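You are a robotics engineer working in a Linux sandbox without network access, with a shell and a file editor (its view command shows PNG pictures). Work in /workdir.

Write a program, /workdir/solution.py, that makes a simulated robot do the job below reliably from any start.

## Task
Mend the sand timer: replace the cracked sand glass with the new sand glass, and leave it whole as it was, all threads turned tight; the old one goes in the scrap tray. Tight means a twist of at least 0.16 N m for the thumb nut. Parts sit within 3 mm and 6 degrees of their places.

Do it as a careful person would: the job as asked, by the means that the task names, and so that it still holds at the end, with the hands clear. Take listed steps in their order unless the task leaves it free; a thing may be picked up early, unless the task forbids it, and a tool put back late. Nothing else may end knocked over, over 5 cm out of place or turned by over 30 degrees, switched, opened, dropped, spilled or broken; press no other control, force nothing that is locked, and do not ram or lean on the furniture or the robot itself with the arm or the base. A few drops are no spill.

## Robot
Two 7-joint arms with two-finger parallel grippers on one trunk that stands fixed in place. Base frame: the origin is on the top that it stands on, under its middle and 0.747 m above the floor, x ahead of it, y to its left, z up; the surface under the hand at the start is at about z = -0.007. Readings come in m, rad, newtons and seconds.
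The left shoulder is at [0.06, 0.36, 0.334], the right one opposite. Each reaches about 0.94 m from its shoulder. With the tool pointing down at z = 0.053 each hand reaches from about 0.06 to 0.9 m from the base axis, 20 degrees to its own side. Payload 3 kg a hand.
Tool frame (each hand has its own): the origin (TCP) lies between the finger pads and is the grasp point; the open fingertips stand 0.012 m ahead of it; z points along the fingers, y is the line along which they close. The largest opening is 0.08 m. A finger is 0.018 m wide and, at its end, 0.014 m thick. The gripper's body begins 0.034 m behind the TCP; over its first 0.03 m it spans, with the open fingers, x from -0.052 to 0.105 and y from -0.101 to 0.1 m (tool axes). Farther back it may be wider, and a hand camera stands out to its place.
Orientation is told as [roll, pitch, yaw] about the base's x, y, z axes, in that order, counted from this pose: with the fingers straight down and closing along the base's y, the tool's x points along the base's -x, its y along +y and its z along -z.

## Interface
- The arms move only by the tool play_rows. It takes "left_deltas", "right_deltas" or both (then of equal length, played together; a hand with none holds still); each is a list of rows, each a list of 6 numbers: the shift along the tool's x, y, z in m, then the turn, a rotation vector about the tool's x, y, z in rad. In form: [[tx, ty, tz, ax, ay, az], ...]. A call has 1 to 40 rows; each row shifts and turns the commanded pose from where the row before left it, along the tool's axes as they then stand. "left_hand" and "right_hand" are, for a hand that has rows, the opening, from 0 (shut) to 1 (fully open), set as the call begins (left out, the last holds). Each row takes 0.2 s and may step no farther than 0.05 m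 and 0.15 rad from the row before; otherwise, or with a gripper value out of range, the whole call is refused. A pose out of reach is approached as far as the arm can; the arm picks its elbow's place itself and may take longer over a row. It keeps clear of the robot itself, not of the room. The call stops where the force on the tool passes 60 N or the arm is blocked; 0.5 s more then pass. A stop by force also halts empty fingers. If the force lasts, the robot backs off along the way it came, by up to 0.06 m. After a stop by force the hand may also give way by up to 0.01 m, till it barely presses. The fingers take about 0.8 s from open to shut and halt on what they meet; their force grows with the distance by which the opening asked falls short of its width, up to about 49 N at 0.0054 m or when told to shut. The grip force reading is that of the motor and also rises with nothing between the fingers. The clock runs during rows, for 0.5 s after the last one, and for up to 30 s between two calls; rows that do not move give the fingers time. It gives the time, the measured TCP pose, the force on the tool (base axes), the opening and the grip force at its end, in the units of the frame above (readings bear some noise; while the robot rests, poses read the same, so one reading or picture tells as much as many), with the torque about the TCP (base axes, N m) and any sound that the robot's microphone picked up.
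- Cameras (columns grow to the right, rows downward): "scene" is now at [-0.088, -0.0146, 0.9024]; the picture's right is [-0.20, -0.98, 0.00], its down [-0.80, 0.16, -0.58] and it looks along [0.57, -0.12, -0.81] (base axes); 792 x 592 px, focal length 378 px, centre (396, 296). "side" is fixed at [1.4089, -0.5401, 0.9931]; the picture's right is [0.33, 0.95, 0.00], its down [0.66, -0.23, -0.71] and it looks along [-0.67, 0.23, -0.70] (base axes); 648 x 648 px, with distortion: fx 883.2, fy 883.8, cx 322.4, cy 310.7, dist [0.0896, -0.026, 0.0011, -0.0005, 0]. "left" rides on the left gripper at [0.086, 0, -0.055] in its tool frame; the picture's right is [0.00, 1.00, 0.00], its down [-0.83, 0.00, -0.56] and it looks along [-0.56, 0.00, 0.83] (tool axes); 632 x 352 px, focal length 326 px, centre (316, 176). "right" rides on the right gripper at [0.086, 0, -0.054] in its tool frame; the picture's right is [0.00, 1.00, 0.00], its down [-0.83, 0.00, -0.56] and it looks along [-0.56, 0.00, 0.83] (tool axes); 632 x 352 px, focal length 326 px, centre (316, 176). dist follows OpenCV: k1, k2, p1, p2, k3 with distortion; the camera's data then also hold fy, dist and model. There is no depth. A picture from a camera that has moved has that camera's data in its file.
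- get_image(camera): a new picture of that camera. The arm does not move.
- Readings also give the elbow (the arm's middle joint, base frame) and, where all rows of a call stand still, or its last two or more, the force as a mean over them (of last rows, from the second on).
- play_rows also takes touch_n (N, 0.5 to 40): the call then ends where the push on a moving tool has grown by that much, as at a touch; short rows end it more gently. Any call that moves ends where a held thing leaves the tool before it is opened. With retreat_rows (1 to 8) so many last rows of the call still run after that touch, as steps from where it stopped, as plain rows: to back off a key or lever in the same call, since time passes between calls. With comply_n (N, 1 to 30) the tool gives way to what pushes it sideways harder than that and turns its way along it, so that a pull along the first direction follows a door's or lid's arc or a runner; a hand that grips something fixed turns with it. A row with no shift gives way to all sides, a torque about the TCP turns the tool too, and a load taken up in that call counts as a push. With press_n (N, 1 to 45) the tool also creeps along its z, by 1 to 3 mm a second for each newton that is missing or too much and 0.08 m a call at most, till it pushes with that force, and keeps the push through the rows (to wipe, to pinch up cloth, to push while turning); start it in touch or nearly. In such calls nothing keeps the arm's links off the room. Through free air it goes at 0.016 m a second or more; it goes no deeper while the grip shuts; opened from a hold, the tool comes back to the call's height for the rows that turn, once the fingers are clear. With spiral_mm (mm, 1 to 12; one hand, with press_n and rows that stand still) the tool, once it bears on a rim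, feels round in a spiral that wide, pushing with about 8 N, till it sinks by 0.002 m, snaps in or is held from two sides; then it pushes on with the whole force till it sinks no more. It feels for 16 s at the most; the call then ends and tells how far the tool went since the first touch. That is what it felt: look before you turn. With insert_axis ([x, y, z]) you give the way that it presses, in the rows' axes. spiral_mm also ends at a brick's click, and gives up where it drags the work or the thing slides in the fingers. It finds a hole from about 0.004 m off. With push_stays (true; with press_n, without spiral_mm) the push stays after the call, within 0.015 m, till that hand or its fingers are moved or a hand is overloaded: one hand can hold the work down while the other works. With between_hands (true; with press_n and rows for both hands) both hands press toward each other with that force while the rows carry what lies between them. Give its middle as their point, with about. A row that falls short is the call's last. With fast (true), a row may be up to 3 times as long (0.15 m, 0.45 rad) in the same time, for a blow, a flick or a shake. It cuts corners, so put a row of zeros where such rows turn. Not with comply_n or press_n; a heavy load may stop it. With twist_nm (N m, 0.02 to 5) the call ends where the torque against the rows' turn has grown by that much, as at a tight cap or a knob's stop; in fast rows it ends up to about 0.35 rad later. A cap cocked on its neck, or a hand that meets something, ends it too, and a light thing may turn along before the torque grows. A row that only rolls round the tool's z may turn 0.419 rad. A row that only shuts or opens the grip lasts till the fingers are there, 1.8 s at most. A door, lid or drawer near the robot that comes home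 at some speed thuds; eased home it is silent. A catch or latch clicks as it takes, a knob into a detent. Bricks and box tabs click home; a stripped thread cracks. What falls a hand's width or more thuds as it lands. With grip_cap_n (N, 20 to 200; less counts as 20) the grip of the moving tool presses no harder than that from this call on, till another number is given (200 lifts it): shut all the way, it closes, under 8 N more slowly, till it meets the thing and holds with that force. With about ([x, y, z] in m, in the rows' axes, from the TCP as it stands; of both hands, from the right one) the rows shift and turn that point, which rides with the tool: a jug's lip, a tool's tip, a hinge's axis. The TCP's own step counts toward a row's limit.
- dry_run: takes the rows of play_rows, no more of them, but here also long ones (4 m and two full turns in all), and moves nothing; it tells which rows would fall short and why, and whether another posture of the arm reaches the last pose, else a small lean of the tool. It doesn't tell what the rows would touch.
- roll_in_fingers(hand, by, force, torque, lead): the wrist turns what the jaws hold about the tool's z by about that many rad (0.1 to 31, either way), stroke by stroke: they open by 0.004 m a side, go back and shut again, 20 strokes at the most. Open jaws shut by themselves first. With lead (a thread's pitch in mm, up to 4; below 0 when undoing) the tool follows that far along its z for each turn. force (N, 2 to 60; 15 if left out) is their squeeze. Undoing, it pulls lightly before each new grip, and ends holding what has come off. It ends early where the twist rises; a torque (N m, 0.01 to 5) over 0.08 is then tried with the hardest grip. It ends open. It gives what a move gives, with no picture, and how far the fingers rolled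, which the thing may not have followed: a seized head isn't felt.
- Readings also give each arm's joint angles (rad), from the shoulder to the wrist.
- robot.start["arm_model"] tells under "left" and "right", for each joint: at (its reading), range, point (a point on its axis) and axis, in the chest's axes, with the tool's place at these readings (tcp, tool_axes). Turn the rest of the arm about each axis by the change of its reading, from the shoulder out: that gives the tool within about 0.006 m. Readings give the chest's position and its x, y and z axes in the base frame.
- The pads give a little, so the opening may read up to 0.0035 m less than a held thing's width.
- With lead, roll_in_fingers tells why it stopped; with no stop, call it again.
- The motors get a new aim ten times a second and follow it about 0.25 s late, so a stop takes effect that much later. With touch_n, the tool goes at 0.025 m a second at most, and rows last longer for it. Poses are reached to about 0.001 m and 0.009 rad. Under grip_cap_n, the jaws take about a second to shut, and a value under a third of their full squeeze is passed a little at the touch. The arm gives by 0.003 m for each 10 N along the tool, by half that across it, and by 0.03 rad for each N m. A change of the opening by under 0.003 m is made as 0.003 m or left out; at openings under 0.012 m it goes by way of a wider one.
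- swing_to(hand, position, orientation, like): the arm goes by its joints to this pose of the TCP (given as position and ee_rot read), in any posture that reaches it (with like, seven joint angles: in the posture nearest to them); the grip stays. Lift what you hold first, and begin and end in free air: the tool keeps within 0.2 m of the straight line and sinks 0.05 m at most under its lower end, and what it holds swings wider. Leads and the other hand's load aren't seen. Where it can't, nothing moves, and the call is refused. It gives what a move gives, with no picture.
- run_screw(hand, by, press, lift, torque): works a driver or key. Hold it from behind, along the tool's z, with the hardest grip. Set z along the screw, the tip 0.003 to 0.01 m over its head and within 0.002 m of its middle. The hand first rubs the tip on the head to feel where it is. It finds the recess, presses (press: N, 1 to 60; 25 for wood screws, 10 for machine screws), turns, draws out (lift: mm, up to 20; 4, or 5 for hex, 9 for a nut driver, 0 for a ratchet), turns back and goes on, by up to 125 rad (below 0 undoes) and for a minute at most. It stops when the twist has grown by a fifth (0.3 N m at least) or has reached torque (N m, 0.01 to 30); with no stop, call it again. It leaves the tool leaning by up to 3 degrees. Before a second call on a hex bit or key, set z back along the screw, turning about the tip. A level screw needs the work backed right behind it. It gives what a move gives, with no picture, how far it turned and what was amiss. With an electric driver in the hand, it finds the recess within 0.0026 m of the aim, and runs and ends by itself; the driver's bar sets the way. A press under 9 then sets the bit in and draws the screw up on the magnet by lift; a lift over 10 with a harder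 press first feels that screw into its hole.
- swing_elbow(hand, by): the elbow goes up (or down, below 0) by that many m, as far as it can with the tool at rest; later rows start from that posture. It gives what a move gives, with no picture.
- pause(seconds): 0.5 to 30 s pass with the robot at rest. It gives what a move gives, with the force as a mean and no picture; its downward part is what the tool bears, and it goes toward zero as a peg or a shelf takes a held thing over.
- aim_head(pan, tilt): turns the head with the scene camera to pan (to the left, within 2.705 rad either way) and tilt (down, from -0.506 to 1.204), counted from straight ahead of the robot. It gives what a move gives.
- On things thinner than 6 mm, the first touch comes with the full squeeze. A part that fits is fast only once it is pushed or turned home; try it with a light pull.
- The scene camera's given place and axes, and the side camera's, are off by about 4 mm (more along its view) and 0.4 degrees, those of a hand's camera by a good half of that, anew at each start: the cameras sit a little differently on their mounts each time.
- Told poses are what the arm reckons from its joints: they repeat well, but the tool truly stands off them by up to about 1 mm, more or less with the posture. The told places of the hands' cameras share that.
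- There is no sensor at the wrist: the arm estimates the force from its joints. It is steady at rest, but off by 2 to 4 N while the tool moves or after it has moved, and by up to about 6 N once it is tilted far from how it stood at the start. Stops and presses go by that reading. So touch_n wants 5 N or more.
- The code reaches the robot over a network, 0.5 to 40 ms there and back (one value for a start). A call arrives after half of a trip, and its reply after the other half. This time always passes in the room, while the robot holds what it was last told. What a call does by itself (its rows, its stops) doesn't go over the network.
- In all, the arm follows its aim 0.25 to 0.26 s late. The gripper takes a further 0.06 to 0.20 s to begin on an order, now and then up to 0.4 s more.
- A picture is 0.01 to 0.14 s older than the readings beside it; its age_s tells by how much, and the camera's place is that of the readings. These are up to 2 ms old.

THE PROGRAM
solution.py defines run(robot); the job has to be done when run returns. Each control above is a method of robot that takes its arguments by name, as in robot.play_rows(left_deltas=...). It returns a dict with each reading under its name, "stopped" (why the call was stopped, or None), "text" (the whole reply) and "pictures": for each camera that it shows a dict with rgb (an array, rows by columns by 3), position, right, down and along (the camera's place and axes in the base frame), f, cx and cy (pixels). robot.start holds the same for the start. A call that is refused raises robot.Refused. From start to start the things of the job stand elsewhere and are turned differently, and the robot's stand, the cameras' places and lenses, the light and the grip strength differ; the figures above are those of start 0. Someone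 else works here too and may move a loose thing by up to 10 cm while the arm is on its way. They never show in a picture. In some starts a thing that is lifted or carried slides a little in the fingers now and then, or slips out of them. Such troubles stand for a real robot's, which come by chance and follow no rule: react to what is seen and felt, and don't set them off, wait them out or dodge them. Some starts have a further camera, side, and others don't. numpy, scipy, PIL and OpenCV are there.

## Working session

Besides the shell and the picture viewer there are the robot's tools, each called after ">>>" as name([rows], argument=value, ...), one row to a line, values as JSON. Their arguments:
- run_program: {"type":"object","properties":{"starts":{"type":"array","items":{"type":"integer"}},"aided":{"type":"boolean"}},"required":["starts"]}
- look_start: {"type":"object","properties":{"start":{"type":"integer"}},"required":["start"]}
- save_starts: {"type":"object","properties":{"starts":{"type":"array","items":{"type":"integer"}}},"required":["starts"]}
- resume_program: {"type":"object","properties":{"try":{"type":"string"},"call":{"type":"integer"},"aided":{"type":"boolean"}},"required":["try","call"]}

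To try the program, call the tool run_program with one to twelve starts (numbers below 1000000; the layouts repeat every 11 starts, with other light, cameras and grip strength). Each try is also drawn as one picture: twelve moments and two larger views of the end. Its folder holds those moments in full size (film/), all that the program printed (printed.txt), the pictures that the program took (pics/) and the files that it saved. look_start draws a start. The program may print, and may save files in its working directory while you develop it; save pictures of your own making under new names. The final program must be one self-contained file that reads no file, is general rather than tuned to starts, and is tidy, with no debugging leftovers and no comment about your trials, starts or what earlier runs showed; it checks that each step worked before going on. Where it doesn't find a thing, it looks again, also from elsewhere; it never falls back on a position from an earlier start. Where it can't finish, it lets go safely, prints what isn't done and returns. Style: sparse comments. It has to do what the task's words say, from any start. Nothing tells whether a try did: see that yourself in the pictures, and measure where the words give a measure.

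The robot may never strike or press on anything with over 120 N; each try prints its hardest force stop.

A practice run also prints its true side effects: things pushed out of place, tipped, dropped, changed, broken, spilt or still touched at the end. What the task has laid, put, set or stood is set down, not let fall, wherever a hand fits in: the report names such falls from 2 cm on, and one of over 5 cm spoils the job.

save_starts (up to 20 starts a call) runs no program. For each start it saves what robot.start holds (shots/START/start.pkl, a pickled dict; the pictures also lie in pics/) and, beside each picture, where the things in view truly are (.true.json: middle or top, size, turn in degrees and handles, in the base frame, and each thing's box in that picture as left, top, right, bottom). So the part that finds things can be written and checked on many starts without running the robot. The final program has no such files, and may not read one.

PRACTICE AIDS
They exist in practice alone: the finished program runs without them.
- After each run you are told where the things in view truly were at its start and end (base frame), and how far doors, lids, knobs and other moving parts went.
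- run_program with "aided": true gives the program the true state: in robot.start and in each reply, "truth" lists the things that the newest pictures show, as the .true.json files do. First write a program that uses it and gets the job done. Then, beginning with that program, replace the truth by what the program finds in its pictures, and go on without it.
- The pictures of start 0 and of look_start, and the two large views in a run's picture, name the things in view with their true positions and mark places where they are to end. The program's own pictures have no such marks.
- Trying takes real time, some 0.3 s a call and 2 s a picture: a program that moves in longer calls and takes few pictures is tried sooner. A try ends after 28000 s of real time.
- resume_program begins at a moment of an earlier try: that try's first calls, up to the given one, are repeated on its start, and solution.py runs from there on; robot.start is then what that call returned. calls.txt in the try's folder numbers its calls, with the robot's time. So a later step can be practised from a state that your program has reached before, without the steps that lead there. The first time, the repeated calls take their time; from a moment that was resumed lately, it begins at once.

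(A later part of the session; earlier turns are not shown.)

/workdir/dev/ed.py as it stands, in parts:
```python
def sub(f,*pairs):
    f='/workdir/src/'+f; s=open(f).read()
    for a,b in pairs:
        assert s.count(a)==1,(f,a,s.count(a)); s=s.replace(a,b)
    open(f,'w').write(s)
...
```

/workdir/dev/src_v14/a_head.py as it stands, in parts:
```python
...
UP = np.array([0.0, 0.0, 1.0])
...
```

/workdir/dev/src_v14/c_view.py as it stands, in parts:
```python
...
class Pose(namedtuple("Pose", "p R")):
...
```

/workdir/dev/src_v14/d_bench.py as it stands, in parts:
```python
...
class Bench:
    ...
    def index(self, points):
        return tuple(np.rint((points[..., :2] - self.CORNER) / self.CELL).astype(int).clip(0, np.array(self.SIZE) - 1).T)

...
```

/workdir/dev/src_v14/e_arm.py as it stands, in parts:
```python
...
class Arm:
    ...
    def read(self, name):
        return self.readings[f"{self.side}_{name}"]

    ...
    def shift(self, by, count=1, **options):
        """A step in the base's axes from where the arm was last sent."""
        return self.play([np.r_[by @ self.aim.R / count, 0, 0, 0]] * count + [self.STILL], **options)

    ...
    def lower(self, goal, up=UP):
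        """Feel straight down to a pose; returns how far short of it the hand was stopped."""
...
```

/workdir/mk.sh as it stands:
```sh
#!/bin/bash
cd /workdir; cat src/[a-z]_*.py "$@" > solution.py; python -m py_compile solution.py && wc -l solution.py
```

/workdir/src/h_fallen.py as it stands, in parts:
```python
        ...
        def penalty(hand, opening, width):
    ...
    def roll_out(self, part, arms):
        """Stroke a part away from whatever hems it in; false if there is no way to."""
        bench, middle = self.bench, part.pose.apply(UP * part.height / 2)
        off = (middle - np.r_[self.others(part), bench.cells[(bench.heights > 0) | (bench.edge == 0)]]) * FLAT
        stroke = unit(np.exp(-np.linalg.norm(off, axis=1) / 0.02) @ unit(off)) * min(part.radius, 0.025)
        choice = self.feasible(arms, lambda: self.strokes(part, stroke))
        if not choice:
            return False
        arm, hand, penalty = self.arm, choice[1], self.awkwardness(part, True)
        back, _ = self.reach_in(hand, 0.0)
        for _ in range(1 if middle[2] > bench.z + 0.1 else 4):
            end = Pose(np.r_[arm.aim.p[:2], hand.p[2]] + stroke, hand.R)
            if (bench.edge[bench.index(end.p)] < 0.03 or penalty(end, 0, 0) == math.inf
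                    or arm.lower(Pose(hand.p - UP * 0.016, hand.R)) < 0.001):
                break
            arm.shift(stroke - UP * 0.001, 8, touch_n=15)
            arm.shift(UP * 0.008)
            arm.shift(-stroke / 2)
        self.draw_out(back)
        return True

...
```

```bash
cd /workdir; grep -E "^ *(> (roll_out|pick_up|lay_down|locate|reach_in)|= (locate|handy|free_place)|Mishap|HUNT)" runs/079_start140/log.txt | sed 's/^ *//' | cut -c1-140; awk '/> roll_out/{c++} c>=1' runs/079_start140/log.txt | grep -v "^ *~" | head -34 | sed 's/^ *//' | sed 's/ H \[.*\] o/ o/' | cut -c1-170
```

```text
> locate cracked glass 0.2
HUNT 2 crack s0.39 e3.2 t90/90 r168 z24 132s
HUNT 1 crack s0.39 e1.8 t91/90 r168 z24 7s
= locate cracked glass 0.2 -> [449.6,-331.2,13.8]y123.9t91.2 
= handy cracked glass -> False 
> pick_up cracked glass (right left)
> roll_out cracked glass (right left)
> reach_in [469.9,-412.5,60.7]y62.2t24.1 0
> locate cracked glass 0.2
HUNT 2 crack s0.45 e3.0 t90/90 r157 z24 148s
HUNT 1 crack s0.43 e1.9 t90/90 r157 z24 8s
= locate cracked glass 0.2 -> [466.8,-321.5,13.2]y122.2t90.8 
= handy cracked glass -> False 
> pick_up cracked glass (right left)
> reach_in [521.1,-390.8,14.8]y-60.5t15.0 0.08
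Mishap: the cracked glass slipped out of the fingers
> locate cracked glass 0.2
HUNT 2 crack s0.40 e3.4 t89/90 r160 z24 147s
HUNT 1 crack s0.43 e1.8 t90/90 r160 z24 7s
= locate cracked glass 0.2 -> [542.9,-408.8,12.9]y-35.5t90.5 
= handy cracked glass -> False 
> pick_up cracked glass (right left)
> reach_in [520.3,-390.4,18.4]y-36.0t15.0 0.06
> lay_down cracked glass
= free_place cracked glass ([29.0,-0.0,29.2]y0.0 [-29.0,0.0,25.0]y0.0t20.1) [740.0,-560.0,-10.5]y74.4
> locate cracked glass 0.06
HUNT 1 crack s0.38 e3.1 t89/90 r424 z24 16s
HUNT 1 crack s0.38 e1.9 t90/90 r424 z24 7s
= locate cracked glass 0.06 -> [759.1,-505.1,12.5]y72.9t90.1 
= handy cracked glass -> False 
> pick_up cracked glass (right left)
> reach_in [735.8,-592.0,17.6]y74.9t30.1 0.06
> lay_down cracked glass
= free_place cracked glass ([5.2,-0.0,88.0]y0.0t60.0) [520.0,-400.0,-10.5]y-40.2
> locate cracked glass 0.06
HUNT 1 crack s0.39 e1.9 t179/180 r188 z58 15s
HUNT 1 crack s0.40 e1.7 t179/180 r188 z58 6s
= locate cracked glass 0.06 -> [520.6,-401.3,104.3]y-180.0t179.5 
= handy cracked glass -> True 
> roll_out cracked glass (right left)
> reach_in [469.9,-412.5,60.7]y62.2t24.1 0
. 53 t1192 r 1 [0.0,0.0,0.0] 0.00 _hand=0 > p [516.6,-609.0,419.8] [0.2,0.1,-28.6] F [0.6,0.3,0.0] Tz-0.27 o0.0 g24
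. 54 t1196 r 13 [-23.0,163.0,157.5] -1.50 > p [486.5,-412.1,284.9] [21.1,11.5,62.3] F [0.3,-1.0,0.9] Tz-0.10 o0.0 g24
. 55 t1198 r 8 [-38.2,-66.2,171.2] -0.00 > p [486.8,-412.4,96.8] [21.1,11.6,62.1] F [1.5,-0.9,2.2] Tz-0.11 o0.0 g24
. 56 t1202 r 21 [-0.0,-0.0,39.9] 0.00 uch_n=5 > p [470.0,-412.7,60.5] [21.1,11.6,62.1] F [1.4,-0.9,-1.4] Tz-0.25 o0.0 g24
= lower [469.9,-412.5,60.7]y62.2t24.1 [407.8,0.0,913.1] -> -0.0001283 
= reach_in [469.9,-412.5,60.7]y62.2t24.1 0 -> ([16.3,0.0,36.5] True) 
. 57 t1205 r 9 [-3.2,-5.6,14.4] 0.00 uch_n=5 > p [470.4,-412.8,44.8] [21.1,11.6,62.2] F [-0.3,-1.6,0.6] Tz-0.25 o0.0 g24
= lower [469.9,-412.5,44.7]y62.2t24.1 -> 0.0001027 
. 58 t1207 r 8 [-0.0,0.0,-40.0] 0.00 > p [486.7,-412.3,81.0] [21.1,11.5,62.2] F [1.2,-1.4,-1.7] Tz-0.24 o0.0 g24
= roll_out cracked glass (right left) -> True 
> locate cracked glass 0.2
> look_round [477.5,-382.1,-10.5] 0.26
. 59 t1208 r 1 [0.0,0.0,0.0] 0.00 _hand=1 > p [486.7,-412.3,80.8] [21.1,11.5,62.2] F [1.1,-1.4,-1.7] Tz-0.22 o80.0 g0
. 60 t1210 r 6 [24.9,43.2,-111.7] 0.00 > p [486.2,-412.7,203.2] [21.1,11.5,62.1] F [2.8,-1.2,-2.4] Tz-0.22 o80.0 g0
. 61 t1214 r 15 [26.2,-61.7,-52.5] -1.69 > p [572.6,-398.1,248.9] [0.2,20.1,166.8] F [1.7,-0.2,-0.3] Tz-0.36 o80.0 g0
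. 62 t1215 r 2 [0.0,0.1,-0.1] 0.00 > p [572.5,-398.1,249.1] [0.3,20.1,166.7] F [1.7,0.1,-0.2] Tz-0.37 o80.0 g0
. 63 get_image right timer[500,-214,75]y13 new s[362,-12,56]y-26 cork [741,-319,-4]y54 top p[620,-619,3]y27 thumb[580,-719,0]y163 thumb[501,-739,0]y-154 thumb[719,-239,0]
. 64 t1218 r 12 [-0.1,90.0,-0.1] 1.45 > p [495.3,-456.5,248.8] [0.0,20.1,78.3] F [3.4,-0.6,-0.6] Tz-0.29 o80.0 g0
. 65 t1219 r 2 [0.1,0.0,-0.2] -0.00 > p [495.4,-456.5,248.8] [0.0,20.1,78.4] F [3.1,-0.9,-0.6] Tz-0.27 o80.0 g0
. 66 get_image right timer[500,-214,75]y13 new s[362,-12,56]y-26 cork [741,-319,-4]y54 top p[620,-619,3]y27 thumb[580,-719,0]y163 thumb[501,-739,0]y-154 thumb[719,-239,0]
. 67 t1220 r 2 [0.1,0.0,-0.2] 0.00 > p [495.4,-456.5,248.8] [0.0,20.1,78.4] F [3.3,-0.9,-0.7] Tz-0.28 o80.0 g0
. 68 t1222 r 11 [-5.9,87.8,-2.1] 1.34 > p [434.5,-378.5,249.7] [-0.3,20.2,-3.6] F [2.6,-1.8,0.6] Tz-0.30 o80.0 g0
. 69 get_image right timer[500,-214,75]y13 new s[362,-12,56]y-26 cork [741,-319,-4]y54 top p[620,-619,3]y27 thumb[580,-719,0]y163 thumb[501,-739,0]y-154 thumb[719,-239,0]
. 70 t1225 r 10 [-5.1,81.4,-1.9] 1.16 > p [491.0,-309.8,249.3] [-0.3,20.0,-74.3] F [0.2,0.3,-0.1] Tz-0.27 o80.0 g0
. 71 swing_to right [0.01,-0.17,0.00,2.48,0.41,0.97,1.04]
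. 72 get_image right timer[500,-214,75]y13 new s[362,-12,56]y-26 cork [741,-319,-4]y54 top p[620,-619,3]y27 thumb[580,-719,0]y163 thumb[501,-739,0]y-154 thumb[719,-239,0]
= look_round [477.5,-382.1,-10.5] 0.26 -> (view63 view66 view69 view72) 
HUNT 2 crack s0.45 e3.0 t90/90 r157 z24 148s
> look_round [495.3,-371.9,-12.4] 0.1552
. 73 t1257 r 1 [0.0,0.0,0.0] 0.00 _hand=1 > p [491.1,-309.7,249.8] [-0.3,20.0,-74.2] F [1.3,-1.2,1.3] Tz-0.29 o80.0 g0
. 74 t1259 r 5 [-17.9,-6.1,-6.5] 0.04 > p [489.8,-330.0,249.8] [-0.3,20.0,-77.3] F [0.6,1.7,-0.3] Tz-0.10 o80.0 g0
. 75 t1260 r 5 [-35.9,0.0,98.4] 0.00 > p [490.3,-329.7,144.6] [0.1,19.9,-77.2] F [2.3,-1.1,-0.6] Tz-0.12 o80.0 g0
```

```bash
cd /workdir && python - <<'EOF'
exec(open('dev/ed.py').read())
sub('h_fallen.py',('''            if (bench.edge[bench.index(end.p)] < 0.03 or penalty(end, 0, 0) == math.inf
                    or arm.lower(Pose(hand.p - UP * 0.016, hand.R)) < 0.001):
                break
            arm.shift(stroke - UP * 0.001, 8, touch_n=15)
            arm.shift(UP * 0.008)
            arm.shift(-stroke / 2)
''','''            if bench.edge[bench.index(end.p)] < 0.03 or penalty(end, 0, 0) == math.inf:
                break
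            bears = arm.lower(Pose(hand.p - UP * 0.016, hand.R)) > 0.001
            arm.shift(stroke - UP * 0.001, 8, touch_n=15)
            arm.shift(UP * 0.008)
            if not bears:
                break
            arm.shift(-stroke / 2)
'''))
EOF
./mk.sh dev/tail.py dev/inject.py dev/m_resume.py
```

```text
2168 solution.py
```

>>> resume_program(try="075_start127", call=856, aided=true)

```text
start 127: the program ran to its end; ended at 2590 s after 433 calls; force stops 0; side effects: none; picture: runs/080_start127/film.png
truly, at the start (base frame, m): timer frame middle [0.425, -0.062, 0.077], turned 112.0 degrees; new sand glass middle [0.54, 0.218, 0.058], turned 4.0 degrees; top plate middle [0.424, -0.062, 0.155], turned 112.0 degrees; thumb nut middle [0.383, -0.079, 0.162], turned 112.0 degrees; thumb nut middle [0.46, -0.089, 0.162], turned 112.0 degrees; thumb nut middle [0.431, -0.017, 0.162], turned 112.0 degrees; cracked sand glass middle [0.425, -0.062, 0.08], turned 112.0 degrees; scrap tray top [0.502, -0.276, -0.004], turned 67.0 degrees; scrap tray middle [0.502, -0.276, 0.007], turned 67.0 degrees
truly, at the end (base frame, m): 
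to167/10 to167/10 to167/10 to167/10 to168/11 to180/11 to180/12 to180/14 to180/15 6 undone
FAILED 433 2590.3 Stuck("the top plate can't be set upright") ~^^^^^^^^^^^^^^^
```

```bash
cd /workdir; grep -E "^ *(> (roll_out|lay_down|reach_in)|= (locate|free_place|turn_over)|Mishap)" runs/080_start127/log.txt | sed 's/^ *//' | cut -c1-140; for k in 1 5 8; do echo ---; awk -v k=$k '/> roll_out/{c++} c==k{print} /= roll_out/&&c==k{exit}' runs/080_start127/log.txt | grep -v "^ *[~=>]" | tail -n +4| sed 's/^ *//' | sed 's/ H \[.*\] o/ o/; s/\] \[[-0-9.,]*\] F/] F/' | cut -c1-150; done
```

```text
= locate top plate 0.2 -> [369.7,-158.7,20.1]y-120.0t167.6 
= turn_over top plate (right left) -> False 
> roll_out top plate (right left)
> reach_in [367.1,-140.5,50.7]y80.2t24.1 0
= locate top plate 0.2 -> [369.0,-159.8,20.3]y179.5t167.7 
= turn_over top plate (right left) -> False 
> roll_out top plate (right left)
> reach_in [366.5,-141.7,50.8]y80.2t24.1 0
= locate top plate 0.2 -> [369.2,-160.1,20.2]y-90.4t167.8 
= turn_over top plate (left right) -> False 
> roll_out top plate (left right)
> reach_in [384.7,-138.4,50.7]y-57.7t24.1 0
= locate top plate 0.2 -> [369.9,-160.4,19.5]y179.5t167.9 
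= turn_over top plate (right left) -> False 
> roll_out top plate (right left)
> reach_in [367.3,-142.2,50.0]y80.2t24.1 0
= locate top plate 0.2 -> [366.8,-162.8,20.1]y-90.4t168.9 
= turn_over top plate (right left) -> False 
> roll_out top plate (right left)
> reach_in [377.4,-145.2,47.3]y67.5t14.9 0
= locate top plate 0.2 -> [364.8,-163.6,18.7]y180.0t179.7 
= turn_over top plate (right left) -> False 
> roll_out top plate (right left)
> reach_in [374.7,-151.7,41.0]y67.5t5.7 0
= locate top plate 0.2 -> [355.8,-168.4,18.7]y-180.0t179.7 
= turn_over top plate (left right) -> False 
> roll_out top plate (left right)
> reach_in [364.7,-165.5,41.1]y-75.1t5.7 0
= locate top plate 0.2 -> [327.3,-168.3,18.7]y-120.4t179.4 
= turn_over top plate (left right) -> False 
> roll_out top plate (left right)
> reach_in [328.2,-168.1,44.0]y-83.3t14.9 0
= locate top plate 0.2 -> [301.9,-162.5,18.4]y180.0t179.5 
= turn_over top plate (right left) -> False 
> roll_out top plate (right left)
> reach_in [310.2,-156.3,40.7]y157.5t5.7 0
---
. 32 t1584 r 40 [0.0,-0.0,78.1] 0.00 uch_n=5 > p [367.1,-140.5,50.6] F [-0.1,-1.3,-0.8] Tz0.25 o0.0 g28
. 33 t1585 r 2 [0.0,-0.0,2.0] 0.00 uch_n=5 > p [366.9,-139.8,49.0] F [-0.1,-1.9,-0.2] Tz0.13 o0.0 g28
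. 34 t1586 r 9 [5.1,-2.9,13.1] 0.00 uch_n=5 > p [367.1,-139.7,40.2] F [0.3,-1.4,1.1] Tz0.11 o0.0 g28 stopped in row 7 (right hand): the force on the t
. 35 t1588 r 4 [1.9,-1.1,5.0] 0.00 uch_n=5 > p [367.2,-139.7,40.1] F [-0.2,-1.0,1.5] Tz0.14 o0.0 g28 stopped in row 2 (right hand): the force on the t
. 36 t1590 r 9 [22.2,10.4,-5.1] 0.00 uch_n=15 > p [354.4,-161.2,38.7] F [0.6,1.6,-0.7] Tz0.28 o0.0 g28
. 37 t1591 r 2 [-2.8,1.6,-7.3] 0.00 > p [354.2,-161.1,45.8] F [0.6,0.8,-1.8] Tz0.29 o0.0 g28
. 38 t1592 r 2 [-10.9,-5.3,3.0] 0.00 > p [360.4,-150.2,46.5] F [0.2,0.5,-0.4] Tz0.15 o0.0 g28
. 39 t1594 r 7 [4.2,-2.4,10.8] 0.00 uch_n=5 > p [360.7,-150.2,37.4] F [0.4,1.1,0.6] Tz0.14 o0.0 g28 stopped in row 7 (right hand): the force on the to
. 40 t1595 r 3 [1.0,-0.6,2.5] 0.00 uch_n=5 > p [360.8,-150.3,37.5] F [0.8,0.8,0.0] Tz0.17 o0.0 g28 stopped in row 3 (right hand): the force on the too
. 41 t1597 r 9 [22.2,10.4,-5.1] 0.00 uch_n=15 > p [347.9,-171.2,35.7] F [1.2,1.0,-1.2] Tz0.25 o0.0 g28
. 42 t1598 r 2 [-2.8,1.6,-7.3] 0.00 > p [347.9,-171.3,44.0] F [0.6,0.7,-0.6] Tz0.11 o0.0 g28
. 43 t1599 r 2 [-10.9,-5.3,3.0] 0.00 > p [354.2,-160.8,43.7] F [0.2,0.0,-0.9] Tz0.08 o0.0 g28
. 44 t1601 r 6 [3.2,-1.8,8.2] 0.00 uch_n=5 > p [355.1,-160.7,35.6] F [1.7,1.1,0.8] Tz0.20 o0.0 g28
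. 45 t1603 r 9 [22.2,10.4,-5.1] 0.00 uch_n=15 > p [341.3,-182.8,33.6] F [1.8,1.0,-0.8] Tz0.29 o0.0 g28
. 46 t1604 r 2 [-2.8,1.6,-7.3] 0.00 > p [341.6,-182.8,41.7] F [1.9,-0.1,0.0] Tz0.23 o0.0 g28
. 47 t1608 r 15 [0.0,-0.0,-80.0] 0.00 > p [354.4,-212.6,114.4] F [0.1,1.1,-0.2] Tz0.14 o0.0 g28
---
. 225 t2061 r 40 [0.0,-0.0,79.7] 0.00 uch_n=5 > p [378.0,-144.9,47.7] F [-0.9,1.0,0.1] Tz0.15 o0.0 g31
. 226 t2062 r 1 [0.0,0.0,0.0] 0.00 uch_n=5 > p [377.9,-145.0,47.7] F [-0.8,1.0,0.0] Tz0.15 o0.0 g31
. 227 t2064 r 10 [4.2,-0.0,15.9] 0.00 uch_n=5 > p [378.6,-145.2,36.3] F [0.6,0.5,-0.8] Tz0.16 o0.0 g31 stopped in row 8 (right hand): the force on the
. 228 t2065 r 4 [1.3,0.0,4.9] 0.00 uch_n=5 > p [378.3,-145.3,36.1] F [0.5,0.1,-1.1] Tz0.12 o0.0 g32 stopped in row 3 (right hand): the force on the to
. 229 t2067 r 9 [23.8,5.7,-5.3] 0.00 uch_n=15 > p [363.3,-165.8,35.3] F [1.0,1.1,-0.8] Tz0.26 o0.0 g31
. 230 t2068 r 2 [-2.1,-0.0,-7.7] 0.00 > p [363.3,-165.6,43.1] F [-0.3,0.8,-0.6] Tz0.14 o0.0 g31
. 231 t2069 r 2 [-11.8,-2.9,3.2] 0.00 > p [370.4,-156.1,43.0] F [-0.7,0.0,-0.9] Tz0.21 o0.0 g31
. 232 t2071 r 7 [3.0,0.0,11.3] 0.00 uch_n=5 > p [370.2,-155.4,31.8] F [-1.7,-0.6,0.2] Tz0.09 o0.0 g31 stopped in row 7 (right hand): the force on the 
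. 233 t2072 r 2 [0.1,0.0,0.5] 0.00 uch_n=5 > p [370.2,-155.5,31.8] F [-2.5,-0.4,5.9] Tz0.09 o0.0 g31
. 234 t2073 r 9 [23.8,5.7,-5.3] 0.00 uch_n=15 > p [369.3,-157.5,31.7] F [-0.9,-0.1,0.7] Tz0.05 o0.0 g31 stopped in row 3 (right hand): the force on th
. 235 t2074 r 2 [-2.1,-0.0,-7.7] 0.00 > p [369.4,-157.3,38.8] F [0.5,0.2,-1.2] Tz0.01 o0.0 g31
. 236 t2078 r 15 [-0.2,-0.0,-80.0] 0.00 > p [361.5,-176.4,115.5] F [0.1,1.6,-0.8] Tz0.03 o0.0 g31
---
. 372 t2428 l 2 [-3.8,6.6,28.6] 0.00 > p [351.7,-177.4,140.8] F [0.5,-0.2,-1.1] Tz0.01 o0.0 g29
. 373 t2437 l 40 [-0.0,0.0,78.4] 0.00 uch_n=5 > p [333.2,-169.8,63.4] F [1.1,-0.2,0.7] Tz0.17 o0.0 g29
. 374 t2440 l 12 [-0.0,0.0,21.6] 0.00 uch_n=5 > p [327.9,-168.4,41.9] F [0.8,0.1,-0.4] Tz0.08 o0.0 g29
. 375 t2442 l 8 [-1.8,3.1,13.4] 0.00 uch_n=5 > p [327.9,-168.1,34.0] F [1.7,-0.4,0.0] Tz-0.03 o0.0 g29 stopped in row 7 (left hand): the force on the 
. 376 t2443 l 4 [-0.8,1.3,5.8] 0.00 uch_n=5 > p [328.6,-168.4,34.0] F [0.1,0.1,-1.1] Tz-0.04 o0.0 g30 stopped in row 3 (left hand): the force on the t
. 377 t2445 l 9 [7.2,-22.8,7.3] 0.00 uch_n=15 > p [302.6,-163.8,34.1] F [3.8,-0.4,2.8] Tz0.07 o0.0 g29
. 378 t2446 l 2 [1.0,-1.8,-7.7] 0.00 > p [302.9,-163.2,40.8] F [3.4,-0.4,-2.5] Tz-0.08 o0.0 g29
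. 379 t2447 l 2 [-3.7,11.5,-3.2] 0.00 > p [314.6,-165.1,40.6] F [0.8,-0.4,-0.8] Tz-0.07 o0.0 g29
. 380 t2451 l 18 [-0.0,-0.3,-100.0] 0.00 > p [338.5,-176.1,138.0] F [2.7,1.2,-3.3] Tz-0.06 o0.0 g28
```

```bash
cd /workdir && sed -n '/def roll_out/,/return True/p' src/h_fallen.py && python - <<'EOF'
exec(open('dev/ed.py').read())
sub('h_fallen.py',('''            arm.shift(stroke - UP * 0.001, 8, touch_n=15)
            arm.shift(UP * 0.008)
''','''            arm.shift(-UP * 0.002)
            arm.shift(stroke, 8, touch_n=20)
            arm.shift(UP * 0.009)
'''))
EOF
python dev/mkmulti.py '[(job.roll_out(part, job.arms[::-1]), setattr(part, "pose", job.locate(part, 0.1))) for _ in range(2)]; print(job.turn_over(part, job.arms[::-1]))' 076_start140:673 075_start127:856 >/dev/null && ./mk.sh dev/tail.py dev/inject.py dev/m_resume.py
```

```text
    def roll_out(self, part, arms):
        """Stroke a part away from whatever hems it in; false if there is no way to."""
        bench, middle = self.bench, part.pose.apply(UP * part.height / 2)
        off = (middle - np.r_[self.others(part), bench.cells[(bench.heights > 0) | (bench.edge == 0)]]) * FLAT
        stroke = unit(np.exp(-np.linalg.norm(off, axis=1) / 0.02) @ unit(off)) * min(part.radius, 0.025)
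        choice = self.feasible(arms, lambda: self.strokes(part, stroke))
        if not choice:
            return False
        arm, hand, penalty = self.arm, choice[1], self.awkwardness(part, True)
        back, _ = self.reach_in(hand, 0.0)
        for _ in range(1 if middle[2] > bench.z + 0.1 else 4):
            end = Pose(np.r_[arm.aim.p[:2], hand.p[2]] + stroke, hand.R)
            if bench.edge[bench.index(end.p)] < 0.03 or penalty(end, 0, 0) == math.inf:
                break
            bears = arm.lower(Pose(hand.p - UP * 0.016, hand.R)) > 0.001
            arm.shift(stroke - UP * 0.001, 8, touch_n=15)
            arm.shift(UP * 0.008)
            if not bears:
                break
            arm.shift(-stroke / 2)
        self.draw_out(back)
        return True
2169 solution.py
```

>>> resume_program(try="075_start127", call=856, aided=true)

```text
start 127: the program ran to its end; ended at 1677 s after 92 calls; force stops 0; side effects: none; picture: runs/081_start127/film.png
truly, at the start (base frame, m): timer frame middle [0.425, -0.062, 0.077], turned 112.0 degrees; new sand glass middle [0.54, 0.218, 0.058], turned 4.0 degrees; top plate middle [0.424, -0.062, 0.155], turned 112.0 degrees; thumb nut middle [0.383, -0.079, 0.162], turned 112.0 degrees; thumb nut middle [0.46, -0.089, 0.162], turned 112.0 degrees; thumb nut middle [0.431, -0.017, 0.162], turned 112.0 degrees; cracked sand glass middle [0.425, -0.062, 0.08], turned 112.0 degrees; scrap tray top [0.502, -0.276, -0.004], turned 67.0 degrees; scrap tray middle [0.502, -0.276, 0.007], turned 67.0 degrees
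truly, at the end (base frame, m): timer frame middle [0.423, -0.062, 0.077], turned 143.0 degrees; new sand glass middle [0.54, 0.218, 0.058], turned 4.0 degrees; cork cup middle [0.424, -0.062, 0.136], turned 142.0 degrees; top plate middle [0.3, -0.185, 0.006], turned -62.0 degrees; thumb nut middle [0.381, -0.28, 0.002], turned -118.0 degrees; thumb nut middle [0.421, -0.359, 0.002], turned -86.0 degrees; thumb nut middle [0.317, -0.244, 0.002], turned -36.0 degrees; cracked sand glass middle [0.423, -0.061, 0.08], turned 142.0 degrees; scrap tray top [0.502, -0.276, -0.004], turned 67.0 degrees; polishing cloth middle [0.359, 0.565, 0.019], its own corners [[0.374, 0.549, -0.007], [0.343, 0.658, 0.0], [0.332, 0.507, 0.044], [0.33, 0.448, -0.007]], 19% lying open
to175/16 to175/16 to176/17 to176/17 False
6 undone
done 92 calls 1677.0 s
```

```bash
cd /workdir; grep -E "^ *(> (roll_out|reach_in)|= (locate|free_place|turn_over)|Mishap)" runs/081_start127/log.txt | sed 's/^ *//' | cut -c1-140; awk -v k=1 '/> roll_out/{c++} c==k{print} /= roll_out/&&c==k{exit}' runs/081_start127/log.txt | grep -v "^ *[~=>]" | tail -n +6| sed 's/^ *//' | sed 's/ H \[.*\] o/ o/; s/\] \[[-0-9.,]*\] F/] F/' | cut -c1-140; ls runs/081_start127/*.pkl
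```

```text
> roll_out top plate (right left)
> reach_in [367.0,-140.5,50.8]y80.2t24.1 0
= locate top plate 0.1 -> [342.0,-206.3,19.5]y119.7t175.3 
> roll_out top plate (right left)
> reach_in [348.8,-216.4,42.6]y75.1t5.7 0
= locate top plate 0.1 -> [299.4,-184.5,19.5]y-180.0t176.3 
= turn_over top plate (right left) -> False 
. 6 t1514 r 8 [4.8,-2.8,12.3] 0.00 uch_n=5 > p [366.8,-138.7,40.1] F [0.7,0.1,0.2] Tz0.24 o0.0 g28 stopped in row 7 (right hand): the force 
. 7 t1515 r 4 [1.9,-1.1,4.9] 0.00 uch_n=5 > p [366.8,-138.7,40.1] F [0.5,0.4,0.7] Tz0.16 o0.0 g28 stopped in row 2 (right hand): the force o
. 8 t1516 r 2 [0.7,-0.4,1.8] 0.00 > p [366.9,-138.7,40.0] F [-1.2,0.1,6.3] Tz0.13 o0.0 g28
. 9 t1518 r 9 [21.8,10.6,-6.2] 0.00 uch_n=20 > p [353.8,-160.8,38.0] F [1.4,0.0,0.7] Tz0.15 o0.0 g28
. 10 t1519 r 2 [-3.2,1.8,-8.2] 0.00 > p [354.3,-160.6,47.2] F [1.2,0.5,-1.1] Tz0.10 o0.0 g28
. 11 t1520 r 2 [-10.9,-5.3,3.1] 0.00 > p [360.5,-150.0,46.9] F [2.0,0.0,-1.3] Tz0.29 o0.0 g28
. 12 t1522 r 8 [4.3,-2.4,11.1] 0.00 uch_n=5 > p [360.2,-149.6,35.8] F [0.2,1.2,0.3] Tz0.05 o0.0 g28
. 13 t1523 r 2 [0.7,-0.4,1.8] 0.00 > p [360.4,-149.6,34.5] F [-0.5,1.5,5.0] Tz0.09 o0.0 g28
. 14 t1525 r 9 [21.8,10.6,-6.2] 0.00 uch_n=20 > p [347.9,-171.2,34.5] F [2.0,1.3,3.0] Tz0.26 o0.0 g28
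. 15 t1526 r 2 [-3.2,1.8,-8.2] 0.00 > p [347.4,-171.3,42.0] F [2.2,0.8,-1.3] Tz0.25 o0.0 g28
. 16 t1527 r 2 [-10.9,-5.3,3.1] 0.00 > p [354.2,-160.3,42.7] F [1.0,-0.2,0.0] Tz0.21 o0.0 g28
. 17 t1529 r 5 [2.8,-1.6,7.2] 0.00 uch_n=5 > p [353.9,-160.5,34.6] F [0.4,0.0,0.7] Tz0.22 o0.0 g28
. 18 t1530 r 2 [0.7,-0.4,1.8] 0.00 > p [353.9,-160.7,32.8] F [0.4,-0.1,1.2] Tz0.25 o0.0 g28
. 19 t1532 r 9 [21.8,10.6,-6.2] 0.00 uch_n=20 > p [341.3,-181.9,33.7] F [1.1,0.7,0.2] Tz0.29 o0.0 g28
. 20 t1533 r 2 [-3.2,1.8,-8.2] 0.00 > p [341.1,-182.1,41.4] F [1.0,-0.1,-0.8] Tz0.17 o0.0 g28
. 21 t1536 r 15 [-0.4,-0.4,-80.0] 0.00 > p [353.6,-211.8,114.6] F [0.4,0.2,-1.7] Tz0.15 o0.0 g28
runs/081_start127/case0032.pkl
runs/081_start127/case0045.pkl
runs/081_start127/case0073.pkl
runs/081_start127/case0087.pkl
```

View /workdir/runs/081_start127/film.png

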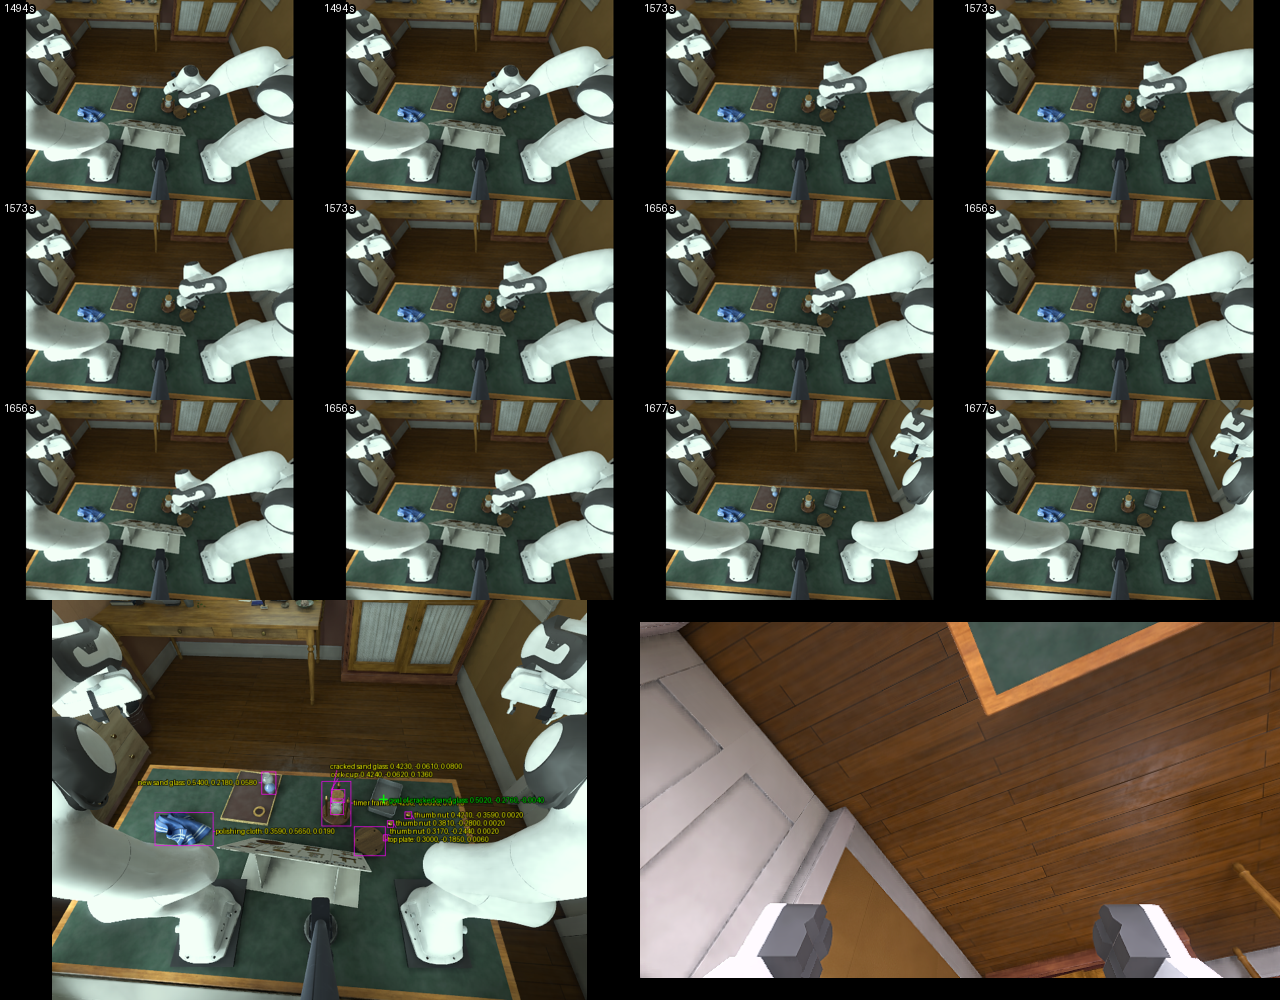

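```bash
cd /workdir && python - <<'EOF'
exec(open('dev/ed.py').read())
sub('h_fallen.py',('''        for _ in range(1 if middle[2] > bench.z + 0.1 else 4):
''','''        count, press = (1, 0.0005) if middle[2] > bench.z + 0.1 else (4, 0.002)
        for _ in range(count):
'''),('''            arm.shift(-UP * 0.002)
            arm.shift(stroke, 8, touch_n=20)
''','''            arm.shift(-UP * press)
            arm.shift(stroke, 8, touch_n=20)
'''),('''"""Stroke a part away from whatever hems it in; false if there is no way to."""''',
'''"""Stroke a part away from whatever hems it in, only lightly on top of the timer; false if there is no way to."""'''))
EOF
python dev/mkmulti.py 'job.persist(job.discard)' 076_start140:673 075_start127:856 >/dev/null && ./mk.sh dev/tail.py dev/inject.py dev/m_resume.py
```

```text
2170 solution.py
```

>>> resume_program(try="076_start140", call=673, aided=true)

```text
start 140: the program ran to its end; ended at 1563 s after 217 calls; force stops 0; side effects: none; picture: runs/082_start140/film.png
truly, at the start (base frame, m): timer frame middle [0.498, -0.215, 0.075], turned 59.0 degrees; new sand glass middle [0.362, -0.012, 0.056], turned -26.0 degrees; top plate middle [0.498, -0.215, 0.154], turned 59.0 degrees; thumb nut middle [0.459, -0.192, 0.161], turned 59.0 degrees; thumb nut middle [0.497, -0.26, 0.161], turned 59.0 degrees; thumb nut middle [0.537, -0.193, 0.161], turned 59.0 degrees; cracked sand glass middle [0.498, -0.215, 0.078], turned 59.0 degrees; scrap tray top [0.661, -0.448, -0.006], turned 126.0 degrees; timer leaflet middle [0.249, -0.305, 0.123], turned 130.0 degrees
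truly, at the end (base frame, m): timer frame middle [0.5, -0.214, 0.075], turned 13.0 degrees; new sand glass middle [0.362, -0.012, 0.056], turned -26.0 degrees; cork cup middle [0.741, -0.319, -0.004], turned 54.0 degrees; top plate middle [0.62, -0.619, 0.003], turned 27.0 degrees; thumb nut middle [0.58, -0.719, 0.0], turned 163.0 degrees; thumb nut middle [0.501, -0.739, 0.0], turned -154.0 degrees; thumb nut middle [0.719, -0.239, 0.0], turned 179.0 degrees; cracked sand glass middle [0.66, -0.444, 0.052], turned -58.0 degrees; scrap tray top [0.661, -0.448, -0.006], turned 126.0 degrees
cr90/16 cr90/15 cr90/42 cr90/42 cr180/18 cr180/18 6 undone
done 217 calls 1563.4 s
```

```bash
cd /workdir && ./mk.sh && cp solution.py dev/solution_v15.py && rm -rf dev/src_v15 && cp -r src dev/src_v15 && diff dev/solution_v14.py solution.py; grep -n "truth\|open(\|pickle\|imwrite\|time.sleep" solution.py; awk 'length>135' solution.py | wc -l
```

```text
1985 solution.py
1743c1743
<         """Poses with the shut fingertips just over the far side of a part's back, as (cost, pose)."""
---
>         """Poses with the lowest edge of the shut fingertips just over the far side of a part's back, as (cost, pose)."""
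1748,1750c1748,1750
<         for back in part.pose.apply(np.array(backs)):
<             top = np.r_[back[:2], skin[np.linalg.norm((skin - back) * FLAT, axis=1) < part.radius, 2].max()]
<             hands = [Pose(top - stroke / 3 + R[:, 2] * Arm.TIP + UP * 0.005, R) for R in turns]
---
>         for back in part.pose.apply(np.array(backs)) - stroke / 2:
>             over = np.r_[back[:2], skin[np.argsort(np.linalg.norm((skin - back) * FLAT, axis=1))[:16], 2].max() + 0.005]
>             hands = [Pose(over + R @ (np.clip(5 * R[2], -1, 1) * [0.009, 0.014, Arm.TIP]), R) for R in turns]
1756c1756
<         """Stroke a part away from whatever hems it in; false if there is no way to."""
---
>         """Stroke a part away from whatever hems it in, only lightly on top of the timer; false if there is no way to."""
1765c1765,1766
<         for _ in range(1 if middle[2] > bench.z + 0.1 else 4):
---
>         count, press = (1, 0.0005) if middle[2] > bench.z + 0.1 else (4, 0.002)
>         for _ in range(count):
1767,1768c1768,1774
<             if (bench.edge[bench.index(end.p)] < 0.03 or penalty(end, 0, 0) == math.inf
<                     or arm.lower(Pose(hand.p - UP * 0.016, hand.R)) < 0.001):
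---
>             if bench.edge[bench.index(end.p)] < 0.03 or penalty(end, 0, 0) == math.inf:
>                 break
>             bears = arm.lower(Pose(hand.p - UP * 0.016, hand.R)) > 0.001
>             arm.shift(-UP * press)
>             arm.shift(stroke, 8, touch_n=20)
>             arm.shift(UP * 0.009)
>             if not bears:
1770,1771d1775
<             arm.shift(stroke - UP * 0.001, 8, touch_n=15)
<             arm.shift(UP * 0.008)
0
```

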